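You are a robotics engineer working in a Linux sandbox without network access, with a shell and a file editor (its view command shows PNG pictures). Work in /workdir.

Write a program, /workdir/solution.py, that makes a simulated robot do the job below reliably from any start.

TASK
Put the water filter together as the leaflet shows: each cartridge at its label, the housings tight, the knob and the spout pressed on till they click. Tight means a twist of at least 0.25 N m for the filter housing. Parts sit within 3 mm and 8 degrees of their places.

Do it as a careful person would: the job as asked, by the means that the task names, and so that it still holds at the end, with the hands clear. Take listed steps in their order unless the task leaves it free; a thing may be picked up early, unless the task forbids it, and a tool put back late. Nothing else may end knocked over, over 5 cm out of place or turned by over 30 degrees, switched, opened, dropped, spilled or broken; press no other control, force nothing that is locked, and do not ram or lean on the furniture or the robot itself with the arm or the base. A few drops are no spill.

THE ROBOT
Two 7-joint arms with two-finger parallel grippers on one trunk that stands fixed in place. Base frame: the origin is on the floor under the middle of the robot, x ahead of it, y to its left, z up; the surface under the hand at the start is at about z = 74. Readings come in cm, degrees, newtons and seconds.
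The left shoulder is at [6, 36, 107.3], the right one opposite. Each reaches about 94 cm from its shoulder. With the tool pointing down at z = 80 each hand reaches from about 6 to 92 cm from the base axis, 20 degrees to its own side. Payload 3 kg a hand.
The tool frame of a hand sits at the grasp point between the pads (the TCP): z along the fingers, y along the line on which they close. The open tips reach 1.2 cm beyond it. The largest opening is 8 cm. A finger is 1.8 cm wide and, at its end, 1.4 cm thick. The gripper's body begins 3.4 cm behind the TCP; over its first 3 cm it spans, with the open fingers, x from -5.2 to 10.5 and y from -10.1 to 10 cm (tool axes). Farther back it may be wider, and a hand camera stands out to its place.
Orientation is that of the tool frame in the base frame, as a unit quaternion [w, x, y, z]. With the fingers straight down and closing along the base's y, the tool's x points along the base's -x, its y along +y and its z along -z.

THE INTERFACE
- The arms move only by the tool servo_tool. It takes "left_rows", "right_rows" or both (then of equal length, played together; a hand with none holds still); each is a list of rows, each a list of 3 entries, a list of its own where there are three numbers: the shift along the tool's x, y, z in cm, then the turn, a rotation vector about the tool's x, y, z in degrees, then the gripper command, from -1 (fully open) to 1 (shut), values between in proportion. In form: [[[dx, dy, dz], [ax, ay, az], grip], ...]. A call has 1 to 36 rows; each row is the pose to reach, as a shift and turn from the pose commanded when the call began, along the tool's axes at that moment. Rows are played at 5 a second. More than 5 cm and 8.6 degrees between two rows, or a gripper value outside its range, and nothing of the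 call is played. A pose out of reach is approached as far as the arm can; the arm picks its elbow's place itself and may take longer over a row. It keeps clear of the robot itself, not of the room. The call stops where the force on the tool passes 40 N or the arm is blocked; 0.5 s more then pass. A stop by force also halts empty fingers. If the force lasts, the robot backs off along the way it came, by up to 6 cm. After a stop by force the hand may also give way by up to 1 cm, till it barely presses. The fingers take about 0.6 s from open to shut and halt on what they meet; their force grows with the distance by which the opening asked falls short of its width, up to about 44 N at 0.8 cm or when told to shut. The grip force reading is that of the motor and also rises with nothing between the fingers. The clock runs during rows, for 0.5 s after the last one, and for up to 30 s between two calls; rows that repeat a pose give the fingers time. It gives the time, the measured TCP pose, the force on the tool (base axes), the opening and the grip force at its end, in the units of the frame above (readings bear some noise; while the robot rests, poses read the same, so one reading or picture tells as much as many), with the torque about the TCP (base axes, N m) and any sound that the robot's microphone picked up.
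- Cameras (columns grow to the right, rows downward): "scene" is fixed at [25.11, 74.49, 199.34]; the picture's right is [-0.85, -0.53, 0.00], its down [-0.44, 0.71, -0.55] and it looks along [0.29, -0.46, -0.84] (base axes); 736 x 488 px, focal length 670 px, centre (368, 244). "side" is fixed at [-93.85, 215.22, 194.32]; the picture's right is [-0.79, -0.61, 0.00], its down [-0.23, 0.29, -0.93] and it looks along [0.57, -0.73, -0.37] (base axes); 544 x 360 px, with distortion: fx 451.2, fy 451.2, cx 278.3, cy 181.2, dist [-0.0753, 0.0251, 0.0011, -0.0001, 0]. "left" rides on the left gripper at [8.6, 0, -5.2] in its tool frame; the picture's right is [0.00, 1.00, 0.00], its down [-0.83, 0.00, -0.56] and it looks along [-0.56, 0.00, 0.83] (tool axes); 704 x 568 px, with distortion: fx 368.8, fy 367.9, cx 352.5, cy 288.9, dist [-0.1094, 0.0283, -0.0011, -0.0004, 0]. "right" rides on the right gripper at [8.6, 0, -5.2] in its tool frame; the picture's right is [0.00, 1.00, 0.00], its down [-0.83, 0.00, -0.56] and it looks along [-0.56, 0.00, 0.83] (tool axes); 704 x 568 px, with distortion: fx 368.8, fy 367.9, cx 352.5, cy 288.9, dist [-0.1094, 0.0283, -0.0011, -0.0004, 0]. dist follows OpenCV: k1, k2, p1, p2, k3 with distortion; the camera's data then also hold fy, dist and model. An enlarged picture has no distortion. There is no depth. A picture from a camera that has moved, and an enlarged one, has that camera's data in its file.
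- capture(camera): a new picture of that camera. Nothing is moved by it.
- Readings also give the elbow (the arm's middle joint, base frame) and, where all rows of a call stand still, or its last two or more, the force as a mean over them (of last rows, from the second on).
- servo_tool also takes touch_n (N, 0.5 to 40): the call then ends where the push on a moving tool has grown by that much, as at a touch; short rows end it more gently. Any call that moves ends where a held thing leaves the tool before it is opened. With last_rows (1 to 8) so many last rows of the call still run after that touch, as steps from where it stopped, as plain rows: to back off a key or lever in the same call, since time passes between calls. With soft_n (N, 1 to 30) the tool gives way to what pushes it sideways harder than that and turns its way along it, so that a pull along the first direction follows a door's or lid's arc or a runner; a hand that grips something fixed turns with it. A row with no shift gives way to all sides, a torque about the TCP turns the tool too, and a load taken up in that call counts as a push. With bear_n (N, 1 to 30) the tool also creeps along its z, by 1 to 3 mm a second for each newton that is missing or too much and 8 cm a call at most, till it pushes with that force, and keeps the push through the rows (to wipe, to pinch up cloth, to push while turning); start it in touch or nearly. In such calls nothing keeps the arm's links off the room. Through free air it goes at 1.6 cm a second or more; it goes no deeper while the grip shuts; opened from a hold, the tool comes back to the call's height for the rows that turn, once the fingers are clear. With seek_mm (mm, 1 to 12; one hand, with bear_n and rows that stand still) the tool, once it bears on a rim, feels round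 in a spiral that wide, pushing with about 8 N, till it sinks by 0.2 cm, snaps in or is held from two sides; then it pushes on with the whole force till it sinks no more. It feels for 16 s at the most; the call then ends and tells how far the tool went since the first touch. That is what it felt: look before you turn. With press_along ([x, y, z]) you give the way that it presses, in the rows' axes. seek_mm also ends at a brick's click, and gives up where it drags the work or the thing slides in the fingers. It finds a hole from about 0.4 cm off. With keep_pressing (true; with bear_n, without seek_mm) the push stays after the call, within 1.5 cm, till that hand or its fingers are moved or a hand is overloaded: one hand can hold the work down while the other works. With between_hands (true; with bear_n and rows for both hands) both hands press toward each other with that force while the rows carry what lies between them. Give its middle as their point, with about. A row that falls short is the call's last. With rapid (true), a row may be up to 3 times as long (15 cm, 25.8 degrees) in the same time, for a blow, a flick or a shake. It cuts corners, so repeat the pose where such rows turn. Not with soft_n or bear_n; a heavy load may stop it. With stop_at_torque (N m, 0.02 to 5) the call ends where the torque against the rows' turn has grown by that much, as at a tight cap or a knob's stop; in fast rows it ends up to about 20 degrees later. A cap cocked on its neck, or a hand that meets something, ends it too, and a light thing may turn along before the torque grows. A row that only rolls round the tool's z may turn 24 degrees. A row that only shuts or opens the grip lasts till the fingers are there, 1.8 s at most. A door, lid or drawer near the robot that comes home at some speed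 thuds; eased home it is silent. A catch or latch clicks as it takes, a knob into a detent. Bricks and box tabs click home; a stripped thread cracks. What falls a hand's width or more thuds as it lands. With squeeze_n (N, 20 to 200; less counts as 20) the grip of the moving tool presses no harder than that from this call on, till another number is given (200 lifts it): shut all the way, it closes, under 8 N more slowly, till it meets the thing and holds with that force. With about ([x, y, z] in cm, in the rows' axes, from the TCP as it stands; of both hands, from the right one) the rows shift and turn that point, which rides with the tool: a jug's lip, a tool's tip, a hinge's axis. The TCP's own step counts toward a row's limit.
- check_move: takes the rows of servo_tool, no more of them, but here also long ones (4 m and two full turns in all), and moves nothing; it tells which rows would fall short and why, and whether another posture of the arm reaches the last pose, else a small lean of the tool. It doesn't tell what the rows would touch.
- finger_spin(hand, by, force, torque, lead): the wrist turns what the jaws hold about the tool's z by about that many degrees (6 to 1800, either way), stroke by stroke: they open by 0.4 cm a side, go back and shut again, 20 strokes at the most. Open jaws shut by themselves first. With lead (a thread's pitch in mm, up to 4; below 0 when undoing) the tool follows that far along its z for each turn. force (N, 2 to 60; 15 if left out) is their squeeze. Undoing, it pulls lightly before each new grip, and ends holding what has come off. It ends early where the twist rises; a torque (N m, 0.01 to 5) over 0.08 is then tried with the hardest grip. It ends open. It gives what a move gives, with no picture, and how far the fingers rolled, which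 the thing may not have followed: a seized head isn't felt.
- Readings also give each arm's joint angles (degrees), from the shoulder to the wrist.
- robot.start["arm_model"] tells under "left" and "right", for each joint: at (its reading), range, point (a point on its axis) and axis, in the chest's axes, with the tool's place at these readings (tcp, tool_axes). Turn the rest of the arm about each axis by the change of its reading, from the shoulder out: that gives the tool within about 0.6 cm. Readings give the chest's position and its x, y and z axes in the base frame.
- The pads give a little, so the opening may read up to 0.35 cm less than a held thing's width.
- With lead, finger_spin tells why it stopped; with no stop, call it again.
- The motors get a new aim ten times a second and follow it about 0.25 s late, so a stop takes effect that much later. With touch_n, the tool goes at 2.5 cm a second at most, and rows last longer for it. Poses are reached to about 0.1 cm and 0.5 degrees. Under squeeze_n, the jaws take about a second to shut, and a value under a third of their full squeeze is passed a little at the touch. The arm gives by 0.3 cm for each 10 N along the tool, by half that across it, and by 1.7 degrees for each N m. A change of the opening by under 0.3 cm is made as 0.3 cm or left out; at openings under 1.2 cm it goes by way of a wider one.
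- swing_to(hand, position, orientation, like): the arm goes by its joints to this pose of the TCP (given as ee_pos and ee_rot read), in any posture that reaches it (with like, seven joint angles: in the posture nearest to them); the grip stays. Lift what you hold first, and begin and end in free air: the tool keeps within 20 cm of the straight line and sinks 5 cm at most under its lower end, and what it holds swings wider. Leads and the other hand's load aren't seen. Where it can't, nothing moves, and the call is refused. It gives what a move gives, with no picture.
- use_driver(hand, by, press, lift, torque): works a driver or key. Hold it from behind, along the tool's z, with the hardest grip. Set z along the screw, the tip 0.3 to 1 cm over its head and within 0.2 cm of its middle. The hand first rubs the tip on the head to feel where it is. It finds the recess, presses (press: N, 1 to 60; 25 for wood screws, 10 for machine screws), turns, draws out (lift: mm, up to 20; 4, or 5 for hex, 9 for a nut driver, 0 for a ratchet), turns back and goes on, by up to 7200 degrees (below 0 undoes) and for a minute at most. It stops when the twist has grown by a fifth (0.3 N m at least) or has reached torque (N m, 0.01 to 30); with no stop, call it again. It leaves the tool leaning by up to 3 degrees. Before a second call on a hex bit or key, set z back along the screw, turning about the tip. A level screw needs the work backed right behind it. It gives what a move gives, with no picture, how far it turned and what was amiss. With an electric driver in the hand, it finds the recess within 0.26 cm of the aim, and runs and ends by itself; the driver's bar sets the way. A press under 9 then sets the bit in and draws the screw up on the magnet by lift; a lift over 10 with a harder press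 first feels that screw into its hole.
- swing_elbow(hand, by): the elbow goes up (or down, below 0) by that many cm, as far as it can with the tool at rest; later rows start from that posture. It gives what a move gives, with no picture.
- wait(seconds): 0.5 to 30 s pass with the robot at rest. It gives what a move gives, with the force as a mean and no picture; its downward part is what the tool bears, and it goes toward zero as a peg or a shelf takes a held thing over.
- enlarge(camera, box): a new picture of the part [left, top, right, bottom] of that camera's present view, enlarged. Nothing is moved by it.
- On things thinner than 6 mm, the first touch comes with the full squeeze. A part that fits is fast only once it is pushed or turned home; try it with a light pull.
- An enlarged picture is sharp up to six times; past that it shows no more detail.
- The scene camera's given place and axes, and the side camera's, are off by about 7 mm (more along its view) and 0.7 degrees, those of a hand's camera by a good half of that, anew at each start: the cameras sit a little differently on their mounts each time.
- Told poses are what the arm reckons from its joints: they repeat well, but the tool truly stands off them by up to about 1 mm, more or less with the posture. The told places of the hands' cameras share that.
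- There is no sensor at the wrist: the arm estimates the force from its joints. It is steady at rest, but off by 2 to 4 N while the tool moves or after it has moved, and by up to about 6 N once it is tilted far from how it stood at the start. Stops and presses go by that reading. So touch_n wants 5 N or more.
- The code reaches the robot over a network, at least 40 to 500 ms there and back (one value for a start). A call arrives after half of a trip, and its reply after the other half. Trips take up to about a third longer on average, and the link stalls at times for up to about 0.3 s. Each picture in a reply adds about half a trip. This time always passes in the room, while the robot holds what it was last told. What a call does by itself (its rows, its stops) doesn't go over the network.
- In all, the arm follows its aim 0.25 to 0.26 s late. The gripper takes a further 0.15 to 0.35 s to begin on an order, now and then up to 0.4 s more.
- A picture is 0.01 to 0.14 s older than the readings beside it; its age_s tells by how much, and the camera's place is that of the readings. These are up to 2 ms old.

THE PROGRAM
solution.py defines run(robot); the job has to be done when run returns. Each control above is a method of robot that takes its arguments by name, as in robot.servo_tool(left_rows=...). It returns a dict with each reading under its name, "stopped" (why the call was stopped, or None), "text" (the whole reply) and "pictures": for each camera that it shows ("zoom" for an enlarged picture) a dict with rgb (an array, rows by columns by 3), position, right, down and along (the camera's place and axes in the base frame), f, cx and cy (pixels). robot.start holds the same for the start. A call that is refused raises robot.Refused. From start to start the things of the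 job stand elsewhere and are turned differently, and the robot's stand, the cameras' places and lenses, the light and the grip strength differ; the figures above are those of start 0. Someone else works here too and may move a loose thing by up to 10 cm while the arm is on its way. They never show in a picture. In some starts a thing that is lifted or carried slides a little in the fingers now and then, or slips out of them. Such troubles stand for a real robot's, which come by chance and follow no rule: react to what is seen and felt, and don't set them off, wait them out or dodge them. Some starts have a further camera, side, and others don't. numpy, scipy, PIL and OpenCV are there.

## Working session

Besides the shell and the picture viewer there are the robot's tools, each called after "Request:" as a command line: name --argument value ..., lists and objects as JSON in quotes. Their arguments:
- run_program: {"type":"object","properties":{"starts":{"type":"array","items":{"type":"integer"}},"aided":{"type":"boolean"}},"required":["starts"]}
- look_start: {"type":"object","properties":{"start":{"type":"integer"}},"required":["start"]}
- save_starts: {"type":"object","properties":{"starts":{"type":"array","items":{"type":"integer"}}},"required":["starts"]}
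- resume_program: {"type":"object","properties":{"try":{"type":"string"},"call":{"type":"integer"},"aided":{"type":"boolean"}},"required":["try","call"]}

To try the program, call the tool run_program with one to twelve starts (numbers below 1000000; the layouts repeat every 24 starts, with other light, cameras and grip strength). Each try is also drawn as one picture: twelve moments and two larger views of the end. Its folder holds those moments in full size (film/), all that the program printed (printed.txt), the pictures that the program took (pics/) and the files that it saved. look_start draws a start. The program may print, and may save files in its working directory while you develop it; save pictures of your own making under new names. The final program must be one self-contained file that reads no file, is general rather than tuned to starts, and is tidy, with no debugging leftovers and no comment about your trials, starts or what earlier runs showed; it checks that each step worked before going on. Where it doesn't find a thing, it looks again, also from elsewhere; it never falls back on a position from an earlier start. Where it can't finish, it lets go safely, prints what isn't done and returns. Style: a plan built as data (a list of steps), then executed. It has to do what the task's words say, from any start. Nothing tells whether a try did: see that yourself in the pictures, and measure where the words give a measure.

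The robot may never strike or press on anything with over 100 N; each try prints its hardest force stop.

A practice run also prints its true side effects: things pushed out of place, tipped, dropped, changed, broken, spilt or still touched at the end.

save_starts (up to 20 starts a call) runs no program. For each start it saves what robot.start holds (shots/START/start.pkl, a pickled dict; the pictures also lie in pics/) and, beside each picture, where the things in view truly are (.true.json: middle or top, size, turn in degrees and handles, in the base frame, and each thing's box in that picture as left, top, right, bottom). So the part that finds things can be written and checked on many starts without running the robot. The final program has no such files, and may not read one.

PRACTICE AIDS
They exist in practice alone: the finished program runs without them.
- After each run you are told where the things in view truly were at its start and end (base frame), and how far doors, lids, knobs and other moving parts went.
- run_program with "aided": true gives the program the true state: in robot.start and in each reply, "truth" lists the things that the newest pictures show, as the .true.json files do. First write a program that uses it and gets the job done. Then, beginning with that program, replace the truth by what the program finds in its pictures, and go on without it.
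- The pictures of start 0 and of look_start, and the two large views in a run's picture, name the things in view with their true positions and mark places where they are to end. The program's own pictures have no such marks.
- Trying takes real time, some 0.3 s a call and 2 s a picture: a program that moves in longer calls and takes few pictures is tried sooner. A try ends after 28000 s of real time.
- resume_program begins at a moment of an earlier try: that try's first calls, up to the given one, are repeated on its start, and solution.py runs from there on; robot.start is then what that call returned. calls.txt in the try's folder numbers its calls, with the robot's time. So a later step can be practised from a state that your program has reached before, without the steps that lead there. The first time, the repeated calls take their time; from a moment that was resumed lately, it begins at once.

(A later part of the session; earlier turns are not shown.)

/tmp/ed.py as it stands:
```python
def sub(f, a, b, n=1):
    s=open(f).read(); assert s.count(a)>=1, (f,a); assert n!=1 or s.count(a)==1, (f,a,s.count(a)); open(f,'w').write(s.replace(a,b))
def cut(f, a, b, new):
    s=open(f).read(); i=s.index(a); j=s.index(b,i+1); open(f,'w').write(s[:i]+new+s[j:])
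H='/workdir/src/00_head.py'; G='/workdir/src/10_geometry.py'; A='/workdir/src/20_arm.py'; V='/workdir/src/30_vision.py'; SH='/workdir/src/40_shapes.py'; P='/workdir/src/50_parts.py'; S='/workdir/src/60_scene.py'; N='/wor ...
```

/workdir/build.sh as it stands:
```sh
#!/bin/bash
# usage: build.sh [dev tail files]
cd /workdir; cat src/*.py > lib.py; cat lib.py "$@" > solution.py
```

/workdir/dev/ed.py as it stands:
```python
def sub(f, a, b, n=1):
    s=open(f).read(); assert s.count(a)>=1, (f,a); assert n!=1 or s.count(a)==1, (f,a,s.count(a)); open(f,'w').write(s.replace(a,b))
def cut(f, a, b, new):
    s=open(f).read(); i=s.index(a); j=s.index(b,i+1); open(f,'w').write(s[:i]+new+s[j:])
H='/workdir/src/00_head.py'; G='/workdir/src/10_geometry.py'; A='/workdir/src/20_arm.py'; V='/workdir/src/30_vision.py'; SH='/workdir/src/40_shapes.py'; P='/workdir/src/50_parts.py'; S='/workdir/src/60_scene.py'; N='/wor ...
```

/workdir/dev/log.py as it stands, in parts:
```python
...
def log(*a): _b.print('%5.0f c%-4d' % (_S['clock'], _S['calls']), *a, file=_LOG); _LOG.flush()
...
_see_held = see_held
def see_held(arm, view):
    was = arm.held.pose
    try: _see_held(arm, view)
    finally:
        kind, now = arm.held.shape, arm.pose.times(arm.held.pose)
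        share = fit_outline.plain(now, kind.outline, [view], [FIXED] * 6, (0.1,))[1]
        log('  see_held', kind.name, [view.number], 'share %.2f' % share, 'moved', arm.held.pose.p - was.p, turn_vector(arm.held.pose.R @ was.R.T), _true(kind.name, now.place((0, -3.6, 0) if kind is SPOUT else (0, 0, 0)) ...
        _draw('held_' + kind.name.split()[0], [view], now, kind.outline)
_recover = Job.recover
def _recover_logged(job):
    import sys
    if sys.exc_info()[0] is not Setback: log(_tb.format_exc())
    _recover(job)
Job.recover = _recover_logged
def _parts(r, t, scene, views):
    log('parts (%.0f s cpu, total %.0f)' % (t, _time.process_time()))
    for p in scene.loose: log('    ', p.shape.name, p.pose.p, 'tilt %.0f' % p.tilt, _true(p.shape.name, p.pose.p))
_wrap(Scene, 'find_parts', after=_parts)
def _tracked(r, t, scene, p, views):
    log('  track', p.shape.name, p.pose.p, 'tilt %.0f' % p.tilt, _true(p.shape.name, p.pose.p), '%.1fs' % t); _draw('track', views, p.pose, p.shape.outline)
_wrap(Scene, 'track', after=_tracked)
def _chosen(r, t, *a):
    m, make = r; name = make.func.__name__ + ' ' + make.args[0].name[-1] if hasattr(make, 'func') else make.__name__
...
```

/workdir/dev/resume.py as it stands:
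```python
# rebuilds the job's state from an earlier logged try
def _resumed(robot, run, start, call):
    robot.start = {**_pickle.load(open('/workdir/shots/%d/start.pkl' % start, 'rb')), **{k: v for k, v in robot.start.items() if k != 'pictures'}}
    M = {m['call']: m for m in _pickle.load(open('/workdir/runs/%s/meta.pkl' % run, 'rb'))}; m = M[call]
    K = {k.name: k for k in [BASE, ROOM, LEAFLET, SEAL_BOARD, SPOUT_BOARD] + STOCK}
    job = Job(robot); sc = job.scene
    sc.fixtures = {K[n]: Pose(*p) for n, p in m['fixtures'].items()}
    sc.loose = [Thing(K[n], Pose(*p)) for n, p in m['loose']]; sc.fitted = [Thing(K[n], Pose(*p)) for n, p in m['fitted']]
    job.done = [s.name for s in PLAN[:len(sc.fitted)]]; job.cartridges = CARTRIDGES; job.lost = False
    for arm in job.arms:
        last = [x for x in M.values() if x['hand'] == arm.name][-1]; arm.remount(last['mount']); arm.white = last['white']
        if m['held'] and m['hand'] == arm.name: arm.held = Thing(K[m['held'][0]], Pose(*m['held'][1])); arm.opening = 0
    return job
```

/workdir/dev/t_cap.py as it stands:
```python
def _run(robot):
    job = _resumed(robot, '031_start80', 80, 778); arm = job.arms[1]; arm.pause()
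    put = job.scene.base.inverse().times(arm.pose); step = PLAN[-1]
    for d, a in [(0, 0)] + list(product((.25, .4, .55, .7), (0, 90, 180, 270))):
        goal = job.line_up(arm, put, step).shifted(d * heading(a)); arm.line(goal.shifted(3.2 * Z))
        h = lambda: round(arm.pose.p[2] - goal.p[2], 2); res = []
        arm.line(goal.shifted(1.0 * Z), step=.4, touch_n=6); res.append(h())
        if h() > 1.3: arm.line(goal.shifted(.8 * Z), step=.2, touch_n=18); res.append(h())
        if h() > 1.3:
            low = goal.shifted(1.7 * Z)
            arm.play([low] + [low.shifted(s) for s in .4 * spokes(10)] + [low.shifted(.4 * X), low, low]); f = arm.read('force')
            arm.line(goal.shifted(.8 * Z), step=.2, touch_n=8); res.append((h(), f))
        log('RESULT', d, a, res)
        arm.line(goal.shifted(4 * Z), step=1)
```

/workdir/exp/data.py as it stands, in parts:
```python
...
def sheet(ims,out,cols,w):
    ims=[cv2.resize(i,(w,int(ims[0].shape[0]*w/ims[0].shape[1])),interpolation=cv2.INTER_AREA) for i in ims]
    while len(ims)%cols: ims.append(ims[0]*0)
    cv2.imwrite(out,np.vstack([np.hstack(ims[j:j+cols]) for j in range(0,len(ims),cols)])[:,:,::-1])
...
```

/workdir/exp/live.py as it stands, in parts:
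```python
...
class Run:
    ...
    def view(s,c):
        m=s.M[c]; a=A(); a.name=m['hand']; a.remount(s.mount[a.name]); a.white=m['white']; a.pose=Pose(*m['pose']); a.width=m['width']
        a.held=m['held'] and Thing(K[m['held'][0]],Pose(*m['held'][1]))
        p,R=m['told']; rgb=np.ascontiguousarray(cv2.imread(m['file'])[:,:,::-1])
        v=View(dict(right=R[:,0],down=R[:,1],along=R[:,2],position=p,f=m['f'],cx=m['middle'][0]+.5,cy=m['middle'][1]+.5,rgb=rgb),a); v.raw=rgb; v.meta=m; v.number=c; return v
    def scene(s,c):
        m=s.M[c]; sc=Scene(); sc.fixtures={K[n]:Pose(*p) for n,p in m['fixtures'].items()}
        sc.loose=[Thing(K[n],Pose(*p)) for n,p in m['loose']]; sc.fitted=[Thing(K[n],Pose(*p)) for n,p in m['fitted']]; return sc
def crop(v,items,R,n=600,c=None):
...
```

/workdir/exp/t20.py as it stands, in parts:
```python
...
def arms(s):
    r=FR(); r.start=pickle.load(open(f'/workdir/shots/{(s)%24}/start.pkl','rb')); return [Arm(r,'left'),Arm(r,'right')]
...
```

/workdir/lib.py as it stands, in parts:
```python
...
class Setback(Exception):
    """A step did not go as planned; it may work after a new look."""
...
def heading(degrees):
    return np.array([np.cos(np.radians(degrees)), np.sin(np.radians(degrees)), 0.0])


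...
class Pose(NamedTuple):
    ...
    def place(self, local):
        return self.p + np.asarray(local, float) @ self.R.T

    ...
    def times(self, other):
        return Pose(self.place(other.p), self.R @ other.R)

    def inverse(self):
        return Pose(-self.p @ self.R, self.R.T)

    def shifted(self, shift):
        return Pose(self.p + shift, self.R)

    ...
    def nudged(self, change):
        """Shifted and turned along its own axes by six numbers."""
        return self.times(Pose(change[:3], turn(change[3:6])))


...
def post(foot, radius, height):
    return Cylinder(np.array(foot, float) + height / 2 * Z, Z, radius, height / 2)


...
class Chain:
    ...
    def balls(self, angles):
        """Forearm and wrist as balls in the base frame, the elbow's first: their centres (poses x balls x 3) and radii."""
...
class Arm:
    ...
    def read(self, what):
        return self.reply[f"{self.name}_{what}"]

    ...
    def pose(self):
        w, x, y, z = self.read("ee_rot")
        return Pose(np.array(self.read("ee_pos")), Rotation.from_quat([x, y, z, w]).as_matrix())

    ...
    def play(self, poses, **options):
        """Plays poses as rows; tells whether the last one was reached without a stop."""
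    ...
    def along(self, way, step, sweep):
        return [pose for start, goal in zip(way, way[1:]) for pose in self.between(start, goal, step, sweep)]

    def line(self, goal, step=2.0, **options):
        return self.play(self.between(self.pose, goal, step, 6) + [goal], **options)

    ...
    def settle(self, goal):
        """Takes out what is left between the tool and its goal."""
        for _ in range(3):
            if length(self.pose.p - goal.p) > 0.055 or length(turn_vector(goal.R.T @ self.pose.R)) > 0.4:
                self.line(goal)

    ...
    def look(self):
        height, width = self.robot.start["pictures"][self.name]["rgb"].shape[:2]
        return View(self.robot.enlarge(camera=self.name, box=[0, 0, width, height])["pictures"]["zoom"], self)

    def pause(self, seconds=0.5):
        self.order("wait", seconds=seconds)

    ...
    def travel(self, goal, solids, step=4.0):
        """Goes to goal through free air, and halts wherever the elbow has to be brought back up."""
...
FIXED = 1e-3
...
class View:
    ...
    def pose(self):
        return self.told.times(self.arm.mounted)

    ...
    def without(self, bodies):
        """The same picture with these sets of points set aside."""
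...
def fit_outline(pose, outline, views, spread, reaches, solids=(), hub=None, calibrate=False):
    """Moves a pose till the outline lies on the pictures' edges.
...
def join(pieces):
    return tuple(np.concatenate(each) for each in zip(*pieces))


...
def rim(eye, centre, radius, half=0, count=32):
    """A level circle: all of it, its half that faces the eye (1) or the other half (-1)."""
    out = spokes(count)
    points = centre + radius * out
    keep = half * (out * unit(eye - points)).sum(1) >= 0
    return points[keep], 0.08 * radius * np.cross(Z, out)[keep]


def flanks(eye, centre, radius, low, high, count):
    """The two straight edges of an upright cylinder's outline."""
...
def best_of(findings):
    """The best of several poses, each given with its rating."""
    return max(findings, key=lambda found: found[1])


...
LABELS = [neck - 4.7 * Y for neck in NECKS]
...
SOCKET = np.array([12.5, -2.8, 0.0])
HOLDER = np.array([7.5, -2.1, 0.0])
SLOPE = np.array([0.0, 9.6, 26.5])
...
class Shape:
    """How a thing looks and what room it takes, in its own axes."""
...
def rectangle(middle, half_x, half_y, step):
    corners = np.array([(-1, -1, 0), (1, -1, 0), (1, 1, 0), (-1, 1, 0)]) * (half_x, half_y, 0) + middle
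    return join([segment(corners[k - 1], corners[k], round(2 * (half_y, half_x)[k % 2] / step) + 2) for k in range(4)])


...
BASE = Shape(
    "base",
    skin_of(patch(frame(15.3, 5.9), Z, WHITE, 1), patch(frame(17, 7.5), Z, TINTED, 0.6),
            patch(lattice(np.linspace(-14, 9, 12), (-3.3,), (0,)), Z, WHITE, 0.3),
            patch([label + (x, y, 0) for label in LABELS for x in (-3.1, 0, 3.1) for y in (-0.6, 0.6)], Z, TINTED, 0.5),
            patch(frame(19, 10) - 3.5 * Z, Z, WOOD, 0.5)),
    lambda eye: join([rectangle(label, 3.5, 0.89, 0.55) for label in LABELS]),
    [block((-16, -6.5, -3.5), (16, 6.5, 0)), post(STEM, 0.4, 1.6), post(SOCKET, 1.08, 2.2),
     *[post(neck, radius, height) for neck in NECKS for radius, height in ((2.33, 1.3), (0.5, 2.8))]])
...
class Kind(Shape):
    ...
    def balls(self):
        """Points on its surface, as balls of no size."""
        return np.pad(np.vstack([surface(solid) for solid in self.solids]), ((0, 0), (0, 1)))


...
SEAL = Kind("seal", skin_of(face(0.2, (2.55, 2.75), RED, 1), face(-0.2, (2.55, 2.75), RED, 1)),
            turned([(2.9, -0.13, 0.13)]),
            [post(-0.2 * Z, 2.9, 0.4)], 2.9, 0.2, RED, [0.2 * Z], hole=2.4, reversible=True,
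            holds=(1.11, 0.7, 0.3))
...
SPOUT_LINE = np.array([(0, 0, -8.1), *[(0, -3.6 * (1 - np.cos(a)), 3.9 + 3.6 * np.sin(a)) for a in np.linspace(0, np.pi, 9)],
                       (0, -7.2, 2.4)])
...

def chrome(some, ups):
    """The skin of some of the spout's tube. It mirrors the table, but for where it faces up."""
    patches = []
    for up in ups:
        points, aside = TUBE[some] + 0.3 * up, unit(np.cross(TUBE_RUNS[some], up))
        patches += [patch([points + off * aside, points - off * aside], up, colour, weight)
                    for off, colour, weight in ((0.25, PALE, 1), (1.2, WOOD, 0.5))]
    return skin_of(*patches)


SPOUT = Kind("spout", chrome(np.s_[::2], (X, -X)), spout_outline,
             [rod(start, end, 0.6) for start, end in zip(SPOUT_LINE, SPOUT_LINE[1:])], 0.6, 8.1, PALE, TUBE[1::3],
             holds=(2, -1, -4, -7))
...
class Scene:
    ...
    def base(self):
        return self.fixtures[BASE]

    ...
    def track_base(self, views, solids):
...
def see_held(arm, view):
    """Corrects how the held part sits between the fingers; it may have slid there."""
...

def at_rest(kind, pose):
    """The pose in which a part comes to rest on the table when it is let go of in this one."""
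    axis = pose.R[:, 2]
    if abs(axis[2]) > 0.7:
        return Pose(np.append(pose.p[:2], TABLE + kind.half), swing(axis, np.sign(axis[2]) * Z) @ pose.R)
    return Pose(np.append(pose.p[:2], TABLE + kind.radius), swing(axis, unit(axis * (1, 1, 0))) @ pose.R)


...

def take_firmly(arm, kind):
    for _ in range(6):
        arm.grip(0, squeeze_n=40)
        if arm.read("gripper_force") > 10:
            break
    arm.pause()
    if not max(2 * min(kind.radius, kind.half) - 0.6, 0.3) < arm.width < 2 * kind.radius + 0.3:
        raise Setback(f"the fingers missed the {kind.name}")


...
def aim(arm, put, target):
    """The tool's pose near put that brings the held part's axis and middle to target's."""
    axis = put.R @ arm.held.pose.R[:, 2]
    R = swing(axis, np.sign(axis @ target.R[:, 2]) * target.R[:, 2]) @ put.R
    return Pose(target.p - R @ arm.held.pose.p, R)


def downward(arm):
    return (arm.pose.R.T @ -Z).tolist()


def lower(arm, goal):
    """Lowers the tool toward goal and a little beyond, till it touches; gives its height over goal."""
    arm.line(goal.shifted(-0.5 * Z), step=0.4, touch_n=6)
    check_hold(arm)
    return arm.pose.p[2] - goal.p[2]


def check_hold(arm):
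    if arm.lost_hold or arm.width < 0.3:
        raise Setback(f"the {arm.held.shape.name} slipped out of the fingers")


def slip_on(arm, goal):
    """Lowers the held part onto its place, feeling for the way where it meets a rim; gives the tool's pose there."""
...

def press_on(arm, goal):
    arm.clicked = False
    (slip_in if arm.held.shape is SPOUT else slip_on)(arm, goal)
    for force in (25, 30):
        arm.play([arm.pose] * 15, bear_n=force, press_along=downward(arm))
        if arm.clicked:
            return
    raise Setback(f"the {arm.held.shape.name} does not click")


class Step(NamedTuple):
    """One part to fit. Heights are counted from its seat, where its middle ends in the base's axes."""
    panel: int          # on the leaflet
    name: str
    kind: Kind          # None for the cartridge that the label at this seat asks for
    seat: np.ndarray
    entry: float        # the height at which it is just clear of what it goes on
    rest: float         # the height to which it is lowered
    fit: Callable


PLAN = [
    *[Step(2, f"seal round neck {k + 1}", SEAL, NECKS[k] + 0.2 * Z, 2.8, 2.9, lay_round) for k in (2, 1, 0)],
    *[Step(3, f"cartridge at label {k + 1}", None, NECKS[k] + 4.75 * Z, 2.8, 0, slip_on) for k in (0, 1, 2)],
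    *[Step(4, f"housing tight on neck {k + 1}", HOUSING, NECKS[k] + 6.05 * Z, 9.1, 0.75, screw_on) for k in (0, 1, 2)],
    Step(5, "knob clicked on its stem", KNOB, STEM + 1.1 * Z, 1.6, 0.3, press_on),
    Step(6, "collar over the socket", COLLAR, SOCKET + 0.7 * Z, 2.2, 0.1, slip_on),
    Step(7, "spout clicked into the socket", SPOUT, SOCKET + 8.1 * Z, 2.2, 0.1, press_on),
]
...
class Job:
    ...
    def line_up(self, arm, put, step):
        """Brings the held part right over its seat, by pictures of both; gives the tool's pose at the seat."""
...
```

Request:
resume_program --try "031_start80" --call 778 --aided true

```text
start 80: the program crashed; ended at 1450 s after 1 calls; force stops 0; side effects: filter spout is still touched; picture: runs/033_start80/film.png
truly, at the start (base frame, cm): filter base middle [65.1, 4.7, 77.1], turned -95.0 degrees; housing seal middle [62.4, 43.5, 76.3], turned -90.0 degrees; sediment cartridge middle [74.9, 38.4, 79.9], turned 106.0 degrees; housing seal middle [62.4, 35.0, 76.3], turned -90.0 degrees; carbon cartridge middle [73.7, 28.1, 79.9], turned 125.0 degrees; housing seal middle [62.4, 26.5, 76.3], turned -90.0 degrees; mineral cartridge middle [81.3, 40.1, 78.7], turned -64.0 degrees; spout collar middle [52.6, -9.9, 74.7], turned 1.0 degrees; filter housing middle [75.5, -19.3, 78.0], turned 148.0 degrees; filter housing middle [72.9, -28.0, 80.8], turned -90.0 degrees; filter housing middle [81.5, -40.8, 76.9], turned 69.0 degrees; flow knob middle [64.7, -22.2, 76.3], turned -155.0 degrees; swivel spout middle [61.6, -35.5, 83.2], turned -90.0 degrees; housing board middle [67.4, -28.0, 76.3], turned -90.0 degrees; cartridge board middle [67.4, 35.0, 75.2], turned -90.0 degrees; water filter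 leaflet middle [91.6, 4.8, 87.3], turned -90.0 degrees
truly, at the end (base frame, cm): filter base middle [64.8, 4.8, 77.1], turned -99.0 degrees; housing seal middle [66.7, 16.5, 77.7], turned -41.0 degrees; sediment cartridge middle [66.6, 16.6, 82.2], turned 67.0 degrees; housing seal middle [63.9, -0.1, 77.7], turned -121.0 degrees; carbon cartridge middle [65.3, 8.2, 82.2], turned 116.0 degrees; housing seal middle [65.3, 8.2, 77.7], turned -99.0 degrees; mineral cartridge middle [64.0, -0.2, 82.2], turned -72.0 degrees; spout collar middle [60.0, -7.1, 78.2], turned -1.0 degrees; filter housing middle [64.0, -0.2, 83.5], turned -117.0 degrees; filter housing middle [65.3, 8.2, 83.5], turned -8.0 degrees; filter housing middle [66.7, 16.6, 83.5], turned 119.0 degrees; flow knob middle [66.3, -8.2, 78.6], turned 166.0 degrees; swivel spout middle [56.4, -6.4, 89.3], turned -100.0 degrees; housing board middle [67.4, -28.0, 76.3], turned -90.0 degrees; water filter leaflet middle [91.6, 4.8, 87.3], turned -90.0 degrees
Traceback (most recent call last):
  File "solution.py", line 2169, in run
    try: _run(_Robot(robot))
         ~~~~^^^^^^^^^^^^^^^
  File "solution.py", line 2189, in _run
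    goal = job.line_up(arm, put, step).shifted(d * heading(a)); arm.line(goal.shifted(3.2 * Z))
           ~~~~~~~~~~~^^^^^^^^^^^^^^^^
  File "solution.py", line 1897, in line_up
    arm.travel(goal.shifted(hover + 2 * Z), scene.solids(), step=2.5)
    ~~~~~~~~~~^^^^^^^^^^^^^^^^^^^^^^^^^^^^^^^^^^^^^^^^^^^^^^^^^^^^^^^
  File "solution.py", line 2164, in _travel_logged
    try: return _travel(arm, *a, **k)
                ~~~~~~~^^^^^^^^^^^^^^
  File "solution.py", line 464, in travel
    way = self.route(self.pose, goal, solids)
  File "solution.py", line 443, in route
    allowed = np.minimum(slack([start, goal]) - 0.25, 0)
                         ~~~~~^^^^^^^^^^^^^^^
  File "solution.py", line 441, in slack
    return np.where(room < 0, -9, np.minimum(np.minimum(fingers, load) - 1.2, rest - 0.7).min(1))
                                             ~~~~~~~~~~^^^^^^^^^^^^^^^
ValueError: operands could not be broadcast together with shapes (2,36) (2,35)
```

```bash
cd /workdir && python - <<'E'
exec(open('/workdir/dev/ed.py').read())
sub(A,"return np.where(room < 0, -9, np.minimum(np.minimum(fingers, load) - 1.2, rest - 0.7).min(1))","return np.where(room < 0, -9, np.hstack([fingers - 1.2, load - 1.2, rest - 0.7]).min(1))")
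E
./build.sh dev/log.py dev/resume.py dev/t_cap.py
```

```text
(no output)
```

Request:
resume_program --try "031_start80" --call 778 --aided true

```text
start 80: the program crashed; ended at 1470 s after 20 calls; force stops 0; side effects: filter spout is still touched; picture: runs/034_start80/film.png
truly, at the start (base frame, cm): filter base middle [65.1, 4.7, 77.1], turned -95.0 degrees; housing seal middle [62.4, 43.5, 76.3], turned -90.0 degrees; sediment cartridge middle [74.9, 38.4, 79.9], turned 106.0 degrees; housing seal middle [62.4, 35.0, 76.3], turned -90.0 degrees; carbon cartridge middle [73.7, 28.1, 79.9], turned 125.0 degrees; housing seal middle [62.4, 26.5, 76.3], turned -90.0 degrees; mineral cartridge middle [81.3, 40.1, 78.7], turned -64.0 degrees; spout collar middle [52.6, -9.9, 74.7], turned 1.0 degrees; filter housing middle [75.5, -19.3, 78.0], turned 148.0 degrees; filter housing middle [72.9, -28.0, 80.8], turned -90.0 degrees; filter housing middle [81.5, -40.8, 76.9], turned 69.0 degrees; flow knob middle [64.7, -22.2, 76.3], turned -155.0 degrees; swivel spout middle [61.6, -35.5, 83.2], turned -90.0 degrees; housing board middle [67.4, -28.0, 76.3], turned -90.0 degrees; cartridge board middle [67.4, 35.0, 75.2], turned -90.0 degrees; water filter leaflet middle [91.6, 4.8, 87.3], turned -90.0 degrees
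truly, at the end (base frame, cm): filter base middle [64.8, 4.8, 77.1], turned -99.0 degrees; housing seal middle [66.7, 16.5, 77.7], turned -41.0 degrees; sediment cartridge middle [66.6, 16.6, 82.2], turned 67.0 degrees; housing seal middle [63.9, -0.1, 77.7], turned -121.0 degrees; carbon cartridge middle [65.3, 8.2, 82.2], turned 116.0 degrees; housing seal middle [65.3, 8.2, 77.7], turned -99.0 degrees; mineral cartridge middle [64.0, -0.2, 82.2], turned -72.0 degrees; spout collar middle [60.0, -7.1, 78.2], turned -1.0 degrees; filter housing middle [64.0, -0.2, 83.5], turned -117.0 degrees; filter housing middle [65.3, 8.2, 83.5], turned -8.0 degrees; filter housing middle [66.7, 16.6, 83.5], turned 119.0 degrees; flow knob middle [66.3, -8.2, 78.6], turned 166.0 degrees; swivel spout middle [56.4, -6.1, 88.1], turned -98.0 degrees; housing board middle [67.4, -28.0, 76.3], turned -90.0 degrees; water filter leaflet middle [91.6, 4.8, 87.3], turned -90.0 degrees
Traceback (most recent call last):
  File "solution.py", line 2169, in run
    try: _run(_Robot(robot))
         ~~~~^^^^^^^^^^^^^^^
  File "solution.py", line 2189, in _run
    goal = job.line_up(arm, put, step).shifted(d * heading(a)); arm.line(goal.shifted(3.2 * Z))
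           ~~~~~~~~~~~^^^^^^^^^^^^^^^^
  File "solution.py", line 1902, in line_up
    scene.track_base([view if arm.held.shape.hole else view.without([arm.pose.place(arm.held.balls[:, :3])])], scene.solids())
    ~~~~~~~~~~~~~~~~^^^^^^^^^^^^^^^^^^^^^^^^^^^^^^^^^^^^^^^^^^^^^^^^^^^^^^^^^^^^^^^^^^^^^^^^^^^^^^^^^^^^^^^^^^^^^^^^^^^^^^^^^^
  File "solution.py", line 1219, in track_base
    raise Setback("the base is not where it was")
<run_path>.Setback: the base is not where it was
```

```bash
cd /workdir; d=$(ls -d runs/* | tail -1); grep "RESULT\|see_held\|heard\|!!!" $d/log.txt | sed 's/np.float64//g; s/  */ /g' | cut -c1-170 | awk '/see_held/{l=$0; next} {print l; print}' | cut -c1-170
```

```text
 1453 c6 see_held spout [6] share 0.69 moved [ 0.23 0.01 -0.02] [-0.14 2.43 0. ] TRUE d [-0.16 0.06 0.1 ] tilt 1 yaw -100.0 est tilt 2.6 yaw -98.2
 1464 c12 RESULT 0 0 [(2.34), (2.36), ((2.32), [0.3, -0.7, 13.4])]
```

```bash
cd /workdir && export OMP_NUM_THREADS=1 OPENBLAS_NUM_THREADS=1 && sed 's/np.float64//g; s/  */ /g' runs/034_start80/log.txt | cut -c1-200 | head -20; cat > exp/t47.py <<'E'
import sys; sys.path.insert(0,'/workdir/exp')
from live import *
R=Run(sys.argv[1]); ims=[]; ims2=[]
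for c in sorted(R.M)[:4]:
    v=R.view(c); p0=v.arm.pose.times(v.arm.held.pose); see_held(v.arm,v); p=v.arm.pose.times(v.arm.held.pose)
    ims.append(crop(v,[(SPOUT,p)],2.5,450,c=p0.place((0,0,-8.3))))
    w=v.without([v.arm.pose.place(v.arm.held.balls[:, :3])]); v.raw=(v.raw*np.where(w.open[...,None]>0,1,.6)).astype('u1')
    ims2.append(crop(v,[(BASE,R.scene(c).base)],22,450,c=p0.place((0,0,-4))))
sheet(ims+ims2,'v/a.png',len(ims),450)
E
python exp/t47.py 034_start80
```

```text
 1451 c4 see_held spout [4] share 0.57 moved [ 0.03 -0.09 -0. ] [ 0.75 0.39 -0. ] TRUE d [0.05 0.03 0.03] tilt 0 yaw -100.0 est tilt 0.5 yaw -98.7
 1451 c4 fit track_base base [4] share 0.74 moved [0.02 0.05 0. ] [0. 0. 0.4] at [64.76 4.81 77.5 ] TRUE d [ 0.04 -0.01 -0.4 ] tilt 0 yaw -99.0 yaw -98.9
 1451 c4 fit track_base base [4] share 0.73 moved [ 0.12 -0.09 -0. ] [-0. -0. -1.01] at [64.77 4.84 77.5 ] TRUE d [ 0.03 -0.04 -0.4 ] tilt 0 yaw -99.0 yaw -98.8
 1453 c6 see_held spout [6] share 0.69 moved [ 0.23 0.01 -0.02] [-0.14 2.43 0. ] TRUE d [-0.16 0.06 0.1 ] tilt 1 yaw -100.0 est tilt 2.6 yaw -98.2
 1453 c6 fit track_base base [6] share 0.71 moved [-0.01 -0.03 -0. ] [-0. 0. 0.23] at [64.75 4.79 77.5 ] TRUE d [ 0.05 0.01 -0.4 ] tilt 0 yaw -99.0 yaw -98.7
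 1453 c6 fit track_base base [6] share 0.71 moved [ 0.01 -0.26 -0. ] [ 0. -0. -0.2] at [64.77 4.88 77.5 ] TRUE d [ 0.03 -0.08 -0.4 ] tilt 0 yaw -99.0 yaw -98.6
 1457 c9 servo r {'touch_n': 6} [59.67 -6.98 93.4 ] F [-0.4, 0.9, 1.8] w 1.13 gf 35.3 stopped in row 5 (right hand): the force on the tool changed by as much as was asked; the 
 1459 c10 servo r {'touch_n': 18} [59.79 -6.92 93.42] F [-0.5, 0.3, 1.6] w 1.13 gf 35.1 stopped in row 7 (right hand): the force on the tool changed by as much as was asked; the 
 1464 c12 servo r {'touch_n': 8} [59.72 -6.99 93.38] F [-0.7, -0.3, 2.4] w 1.13 gf 35.6 stopped in row 4 (right hand): the force on the tool changed by as much as was asked; the 
 1464 c12 RESULT 0 0 [(2.34), (2.36), ((2.32), [0.3, -0.7, 13.4])]
 1466 c16 see_held spout [16] share 0.51 moved [-0.06 0.03 0.01] [-0.28 -0.25 -0. ] TRUE d [-0.3 0.04 0.21] tilt 4 yaw -99.0 est tilt 0.5 yaw -98.0
 1466 c16 fit track_base base [16] share 0.69 moved [-0.1 -0.16 0. ] [-0. 0. 0.18] at [64.65 4.63 77.5 ] TRUE d [ 0.15 0.17 -0.4 ] tilt 0 yaw -99.0 yaw -98.8
 1466 c16 fit track_base base [16] share 0.70 moved [ 0.06 -0.08 0. ] [ 0. 0. -0.7] at [64.74 4.87 77.5 ] TRUE d [ 0.06 -0.07 -0.4 ] tilt 0 yaw -99.0 yaw -98.7
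 1468 c18 see_held spout [18] share 0.40 moved [ 0.2 0.07 -0.02] [-0.56 1.97 -0. ] TRUE d [-0.45 0.14 0.37] tilt 3 yaw -99.0 est tilt 2.1 yaw -98.0
 1468 c18 fit track_base base [18] share 0.71 moved [-0.16 -0.46 0. ] [-0. 0. 0.76] at [64.49 4.17 77.5 ] TRUE d [ 0.31 0.63 -0.4 ] tilt 0 yaw -99.0 yaw -98.8
 1468 c18 fit track_base base [18] share 0.70 moved [0.04 0.09 0. ] [-0. 0. -0.34] at [64.77 4.85 77.5 ] TRUE d [ 0.03 -0.05 -0.4 ] tilt 0 yaw -99.0 yaw -98.7
 1470 c20 see_held spout [20] share 0.37 moved [-0.11 0.1 0.01] [-0.99 -1.02 0. ] TRUE d [-0.26 0.15 0.31] tilt 5 yaw -98.0 est tilt 1.5 yaw -97.2
 1470 c20 fit track_base base [20] share 0.00 moved [0. 0. 0.] [0. 0. 0.] at [64.49 4.17 77.5 ] TRUE d [ 0.31 0.63 -0.4 ] tilt 0 yaw -99.0 yaw -101.3
 1470 c20 fit track_base base [20] share 0.00 moved [0. 0. 0.] [0. 0. 0.] at [64.85 4.7 77.5 ] TRUE d [-0.05 0.1 -0.4 ] tilt 0 yaw -99.0 yaw -100.1
 1470 c20 Traceback (most recent call last):
```

View /workdir/v/a.png

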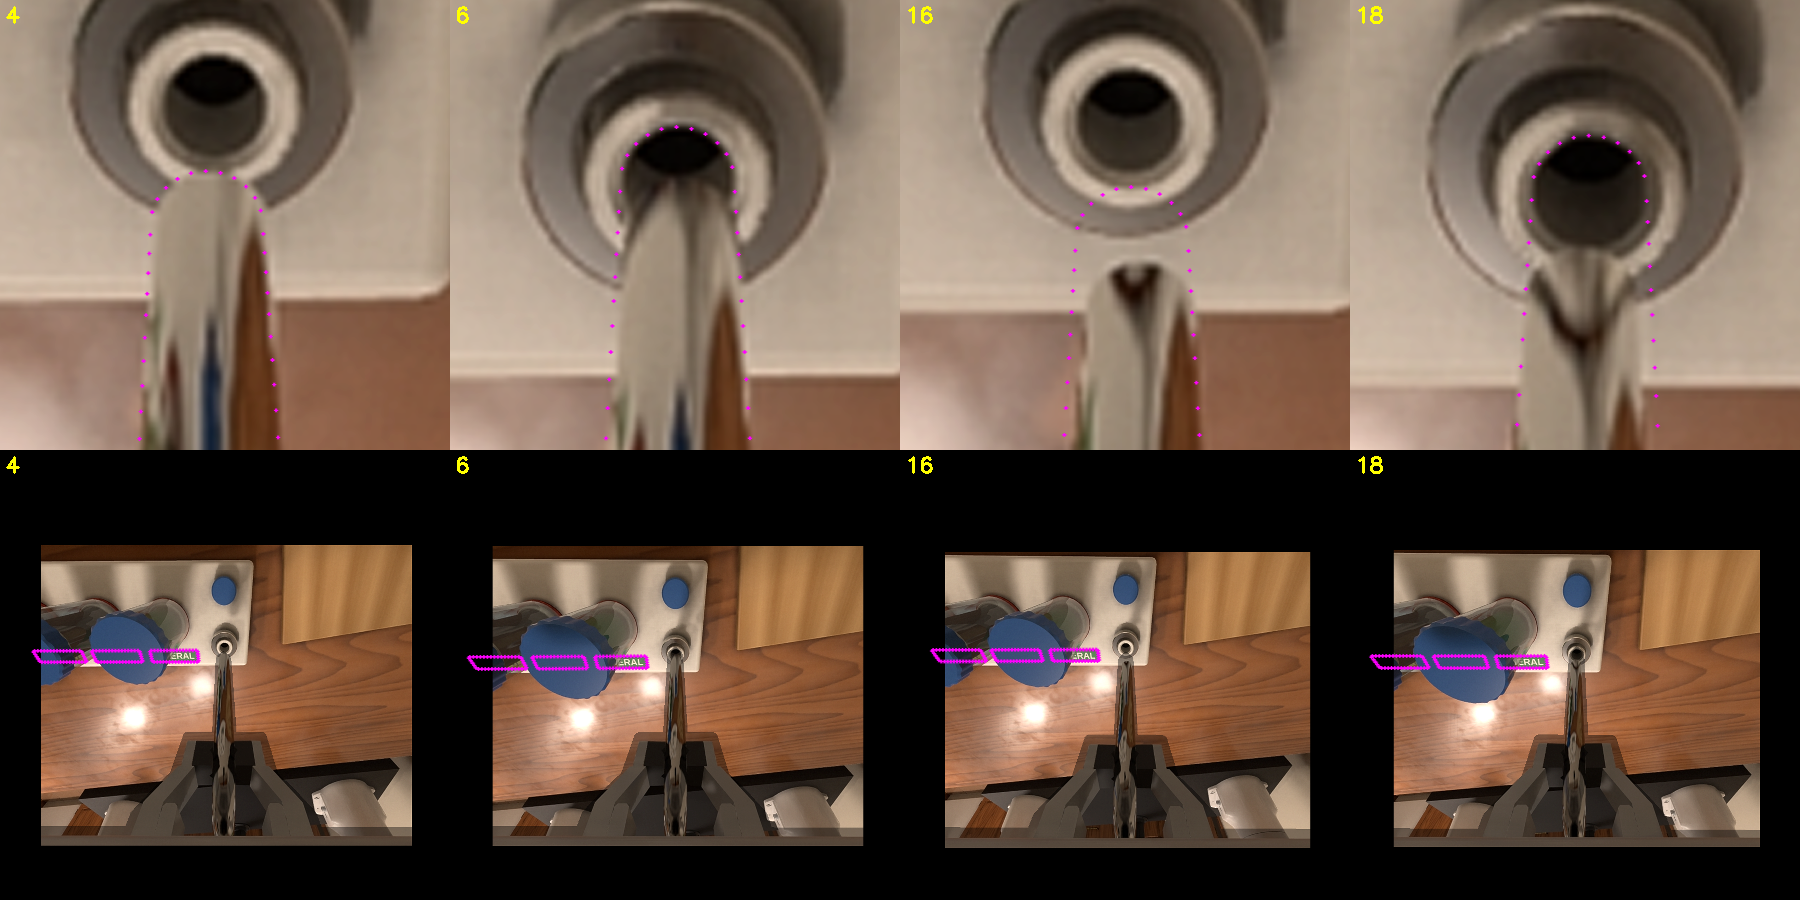

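```bash
cd /workdir
cat > /tmp/e2.py <<'E'
exec(open('/workdir/dev/ed.py').read())
sub(SH,"lambda eye: join([rectangle(label, 3.5, 0.89, 0.55) for label in LABELS]),",
 "lambda eye: join([rectangle(label, 3.5, 0.89, 0.55) for label in LABELS]\n                     + [rim(eye, SOCKET + SOCKET_HEIGHT * Z, radius, count=20) for radius in (0.66, 1.05)]),")
sub(SH,"post(SOCKET, 1.08, 2.2),","post(SOCKET, 1.08, SOCKET_HEIGHT),")
sub(SH,"HOLDER = np","SOCKET_HEIGHT = 2.2\nHOLDER = np")
sub(P,'''def chrome(some, ups):''','''def foot_outline(eye):
    return join([flanks(eye, 0 * Z, 0.6, -8.1, -3, 10), rim(eye, SPOUT_LINE[0], 0.6, 1, 48)])


def chrome(some, ups):''')
cut(S,"def see_held(arm, view):","def at_rest",'''def see_held(arm, view):
    """Corrects how the held part sits between the fingers; it may have slid or turned there."""
    kind = arm.held.shape
    outline, slides = kind.outline, product((-1, 0, 1), (0, 0.8, 1.6, 2.4), (-8, 0, 8))
    spread = (0.15, 0.03, 0.2, 3, 4, FIXED) if kind is SEAL else (0.4, 0.03, 0.4, FIXED, 5, FIXED)
    if kind is SPOUT:
        outline, slides, spread = foot_outline, product([0], [0], range(-6, 7, 2)), (0.1, 0.03, 0.05, 1, 2, FIXED)

    def fitted(x, z, angle):
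        hub = arm.pose.nudged(np.array([x, 0, z, 0, angle, 0]))
        return fit_outline(hub.times(arm.held.pose), outline, [view], spread, (0.6, 0.45, 0.3, 0.2, 0.12, 0.1), hub=hub)

    pose, share = fitted(0, 0, 0)
    if share < 0.7 and (slid := best_of(fitted(*slide) for slide in slides))[1] > share + (0.12 if kind is SPOUT else 0.25):
        pose, share = slid
    if share > 0.3:
        arm.held.pose = arm.pose.inverse().times(pose)
    elif kind is not SPOUT:
        raise Setback(f"the {kind.name} is not seen in the fingers")


''')
cut(F,"def press_on(arm, goal):","class Step(",'''def clicks(arm, forces):
    """Presses the held part down, ever harder; tells whether it clicked."""
    for force in forces:
        arm.play([arm.pose] * 15, bear_n=force, press_along=downward(arm))
        if arm.clicked:
            break
    return arm.clicked


def press_on(arm, goal):
    arm.clicked = False
    slip_on(arm, goal)
    if not clicks(arm, (25, 30)):
        raise Setback("the knob does not click")


def press_in(arm, goal):
    """Presses the spout into its socket at goal, or at one place after another round it, till it clicks.

    Its foot mirrors the socket, so it is looked at over the table. The picture doesn't tell a
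    slide along the shank from a turn; the height at which the foot meets the socket's rim does.
    """
    arm.clicked, seat = False, goal.times(arm.held.pose)

    def over(shift):
        return aim(arm, goal, seat.shifted(seat.R @ shift))

    for shift in ROUND_SOCKET:
        arm.play(arm.along([arm.pose, arm.pose.shifted(2.5 * Z), over(5.5 * Z - 5 * Y)], 1.5, 6))
        check_hold(arm)
        see_held(arm, arm.look())
        arm.line(over(shift + 5.5 * Z), step=1.5)
        arm.settle(over(shift + 5.5 * Z))
        height = lower(arm, over(shift))
        if clicks(arm, (25, 30) if height < 1 else (20,)):
            return
        slide = arm.pose.times(arm.held.pose).p[2] - seat.p[2] - SOCKET_HEIGHT + 0.3
        if slide > 0.4:
            arm.held.pose = arm.held.pose.nudged(np.r_[-slide * Z, 0 * Z])
        arm.line(over(shift + 3 * Z), step=1)
    raise Setback("the spout does not click")


''')
sub(F,"SOCKET + 8.1 * Z, 2.2, 0.1, press_on)","SOCKET + 8.1 * Z, SOCKET_HEIGHT, 0.1, press_in)")
sub(F,"SOCKET + 0.7 * Z, 2.2, 0.1","SOCKET + 0.7 * Z, SOCKET_HEIGHT, 0.1")
sub(F,"def take_firmly(","ROUND_SOCKET = [0 * Z, 0 * Z, 0.3 * Y, -0.3 * Y, 0.3 * X, -0.3 * X, 0.6 * Y, -0.6 * Y]\n\n\ndef take_firmly(")
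sub(J,'''            see_held(arm, view)
            scene.track_base(''','''            if arm.held.shape is not SPOUT:
                see_held(arm, view)
            scene.track_base(''')
sub(J,'''        check_hold(arm)
        try:
            arm.travel(arm.source.pick''','''        check_hold(arm)
        arm.line(arm.pose.shifted(3 * Z), step=1)
        try:
            arm.travel(arm.source.pick''')
E
python /tmp/e2.py; cat > dev/t_cap.py <<'E'
def _run(robot):
    job = _resumed(robot, '031_start80', 80, 778); arm = job.arms[1]; arm.pause()
    put = job.scene.base.inverse().times(arm.pose); step = PLAN[-1]
    goal0 = job.line_up(arm, put, step); seat = goal0.times(arm.held.pose)
    over = lambda shift: aim(arm, goal0, seat.shifted(seat.R @ shift))
    for d, a in [(0, 0)] + list(product((.15, .3, .45), (0, 90, 180, 270))) + [(0, 0)]:
        shift = d * heading(a)
        arm.play(arm.along([arm.pose, over(5.5 * Z - 5 * Y)], 1.5, 6)); see_held(arm, arm.look())
        arm.line(over(shift + 5.5 * Z), step=1.5); arm.settle(over(shift + 5.5 * Z)); goal = over(shift)
        h = lambda: round(arm.pose.p[2] - goal.p[2], 2); res = []
        arm.line(goal.shifted(1.0 * Z), step=.4, touch_n=6); res.append(h())
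        if h() > 1.3: arm.line(goal.shifted(.8 * Z), step=.2, touch_n=20); res.append(h())
        log('RESULT', d, a, res)
        arm.line(goal.shifted(4 * Z), step=1)
E
./build.sh dev/log.py dev/resume.py dev/t_cap.py
```

```text
(no output)
```

Request:
resume_program --try "031_start80" --call 778 --aided true

```text
start 80: the program ran to its end; ended at 1597 s after 107 calls; force stops 0; side effects: filter spout is still touched; picture: runs/035_start80/film.png
truly, at the start (base frame, cm): filter base middle [65.1, 4.7, 77.1], turned -95.0 degrees; housing seal middle [62.4, 43.5, 76.3], turned -90.0 degrees; sediment cartridge middle [74.9, 38.4, 79.9], turned 106.0 degrees; housing seal middle [62.4, 35.0, 76.3], turned -90.0 degrees; carbon cartridge middle [73.7, 28.1, 79.9], turned 125.0 degrees; housing seal middle [62.4, 26.5, 76.3], turned -90.0 degrees; mineral cartridge middle [81.3, 40.1, 78.7], turned -64.0 degrees; spout collar middle [52.6, -9.9, 74.7], turned 1.0 degrees; filter housing middle [75.5, -19.3, 78.0], turned 148.0 degrees; filter housing middle [72.9, -28.0, 80.8], turned -90.0 degrees; filter housing middle [81.5, -40.8, 76.9], turned 69.0 degrees; flow knob middle [64.7, -22.2, 76.3], turned -155.0 degrees; swivel spout middle [61.6, -35.5, 83.2], turned -90.0 degrees; housing board middle [67.4, -28.0, 76.3], turned -90.0 degrees; cartridge board middle [67.4, 35.0, 75.2], turned -90.0 degrees; water filter leaflet middle [91.6, 4.8, 87.3], turned -90.0 degrees
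truly, at the end (base frame, cm): filter base middle [64.8, 4.8, 77.1], turned -99.0 degrees; housing seal middle [66.7, 16.5, 77.7], turned -41.0 degrees; sediment cartridge middle [66.6, 16.6, 82.2], turned 67.0 degrees; housing seal middle [64.0, -0.1, 77.7], turned -121.0 degrees; carbon cartridge middle [65.3, 8.2, 82.2], turned 116.0 degrees; housing seal middle [65.3, 8.2, 77.7], turned -99.0 degrees; mineral cartridge middle [64.0, -0.2, 82.2], turned -72.0 degrees; spout collar middle [60.0, -7.1, 78.2], turned -1.0 degrees; filter housing middle [64.0, -0.2, 83.5], turned -117.0 degrees; filter housing middle [65.3, 8.2, 83.5], turned -7.0 degrees; filter housing middle [66.7, 16.6, 83.5], turned 119.0 degrees; flow knob middle [66.3, -8.2, 78.6], turned 166.0 degrees; swivel spout middle [56.6, -6.6, 89.4], turned -97.0 degrees; housing board middle [67.4, -28.0, 76.3], turned -90.0 degrees; water filter leaflet middle [91.6, 4.8, 87.3], turned -90.0 degrees
```

```bash
cd /workdir; d=$(ls -d runs/* | tail -1); grep "RESULT\|see_held\|heard\|!!!\|track_base" $d/log.txt | sed 's/np.float64//g; s/  */ /g' | cut -c1-170
```

```text
 1451 c4 fit track_base base [4] share 0.86 moved [0.02 0.03 0. ] [0. 0. 0.45] at [64.76 4.8 77.5 ] TRUE d [ 0.04 0. -0.4 ] tilt 0 yaw -99.0 yaw -98.8
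 1453 c6 fit track_base base [6] share 0.84 moved [-0.01 -0.08 0. ] [0. 0. 0.04] at [64.76 4.71 77.5 ] TRUE d [ 0.04 0.09 -0.4 ] tilt 0 yaw -99.0 yaw -98.9
 1456 c9 see_held spout [9] share 0.78 moved [ 0.01 -0.06 -0.01] [ 0.58 0.34 -0.01] TRUE d [ 0.02 0.06 -0.02] tilt 1 yaw -100.0 est tilt 0.4 yaw -98.3
 1462 c12 RESULT 0 0 [(0.96)]
 1465 c15 see_held spout [15] share 0.78 moved [-0.02 0.02 0. ] [-0.2 -0.15 -0. ] TRUE d [ 0.09 0.04 -0. ] tilt 1 yaw -99.0 est tilt 0.5 yaw -98.2
 1471 c19 RESULT 0.15 0 [(0.97)]
 1474 c22 see_held spout [22] share 0.78 moved [-0.04 0. 0. ] [-0.03 -0.36 -0. ] TRUE d [ 0.09 0.02 -0.05] tilt 0 yaw -99.0 est tilt 0.5 yaw -98.0
 1484 c28 RESULT 0.15 90 [(2.09), (0.82)]
 1487 c31 see_held spout [31] share 0.75 moved [-0.09 -0.01 0. ] [-0.01 -0.83 -0. ] TRUE d [ 0.04 0.09 -0.02] tilt 1 yaw -99.0 est tilt 0.7 yaw -98.2
 1493 c34 RESULT 0.15 180 [(1.08)]
 1496 c37 see_held spout [37] share 0.82 moved [-0.01 0.01 -0. ] [-0.12 -0.07 -0. ] TRUE d [0.02 0.01 0.04] tilt 0 yaw -99.0 est tilt 0.1 yaw -98.0
 1503 c42 RESULT 0.15 270 [(0.98)]
 1506 c45 see_held spout [45] share 0.81 moved [ 0.03 -0.03 -0. ] [ 0.19 0.23 -0. ] TRUE d [ 0.09 0.04 -0.08] tilt 0 yaw -99.0 est tilt 0.1 yaw -98.4
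 1516 c51 RESULT 0.3 0 [(2.12), (0.76)]
 1519 c54 see_held spout [54] share 0.64 moved [-0.54 -0.02 0.01] [ 0.24 -5.46 0.01] TRUE d [ 0.57 -0.01 -0.27] tilt 1 yaw -100.0 est tilt 5.7 yaw -98.5
 1526 c58 RESULT 0.3 90 [(1.51), (1.49)]
 1529 c61 see_held spout [61] share 0.74 moved [0.22 0.02 0.01] [-0.13 2.11 0. ] TRUE d [ 0.36 0.01 -0.14] tilt 5 yaw -100.0 est tilt 1.9 yaw -98.3
 1539 c67 RESULT 0.3 180 [(2.32), (2.35)]
 1541 c70 see_held spout [70] share 0.79 moved [ 0.3 0.02 -0.01] [-0.22 2.93 0. ] TRUE d [0.05 0.04 0.05] tilt 3 yaw -100.0 est tilt 3.0 yaw -98.1
 1551 c76 RESULT 0.3 270 [(2.37), (2.38)]
 1554 c79 see_held spout [79] share 0.83 moved [-0.14 0.03 0. ] [-0.33 -1.25 -0. ] TRUE d [0.05 0.02 0.01] tilt 1 yaw -99.0 est tilt 1.3 yaw -98.0
 1561 c83 RESULT 0.45 0 [(2.35), (2.34)]
 1564 c86 see_held spout [86] share 0.83 moved [-0.06 0.03 -0. ] [-0.34 -0.59 -0. ] TRUE d [ 0. -0.05 -0.01] tilt 1 yaw -98.0 est tilt 0.8 yaw -98.0
 1571 c90 RESULT 0.45 90 [(2.32), (2.27)]
 1574 c93 see_held spout [93] share 0.83 moved [-0.09 0.02 -0. ] [-0.23 -0.85 -0. ] TRUE d [ 0.08 -0.03 0.03] tilt 1 yaw -98.0 est tilt 0.9 yaw -98.4
 1580 c96 RESULT 0.45 180 [(2.35), (2.36)]
 1583 c99 see_held spout [99] share 0.83 moved [-0.02 -0. -0. ] [-0.06 -0.24 -0. ] TRUE d [ 0.04 -0.05 0.02] tilt 1 yaw -98.0 est tilt 0.3 yaw -98.6
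 1588 c101 RESULT 0.45 270 [(1.08)]
 1591 c104 see_held spout [104] share 0.83 moved [ 0.13 0.01 -0. ] [-0.15 1.2 -0. ] TRUE d [ 0.01 -0.12 -0. ] tilt 2 yaw -97.0 est tilt 1.2 yaw -98.2
 1596 c106 RESULT 0 0 [(1.05)]
```

```bash
cd /workdir && export OMP_NUM_THREADS=1 OPENBLAS_NUM_THREADS=1 && cat > exp/t47.py <<'E'
import sys; sys.path.insert(0,'/workdir/exp')
from live import *
R=Run(sys.argv[1]); ims=[]; FO=Shape('f',None,foot_outline,[])
for c in map(int,sys.argv[2:]):
    v=R.view(c); p0=v.arm.pose.times(v.arm.held.pose); see_held(v.arm,v); p=v.arm.pose.times(v.arm.held.pose)
    ims.append(crop(v,[(FO,p)],3,450,c=p0.place((0,0,-7.6))))
sheet(ims,'v/a.png',4,450)
E
python exp/t47.py 035_start80 9 31 45 54 61 70 79 104
```

```text
(no output)
```

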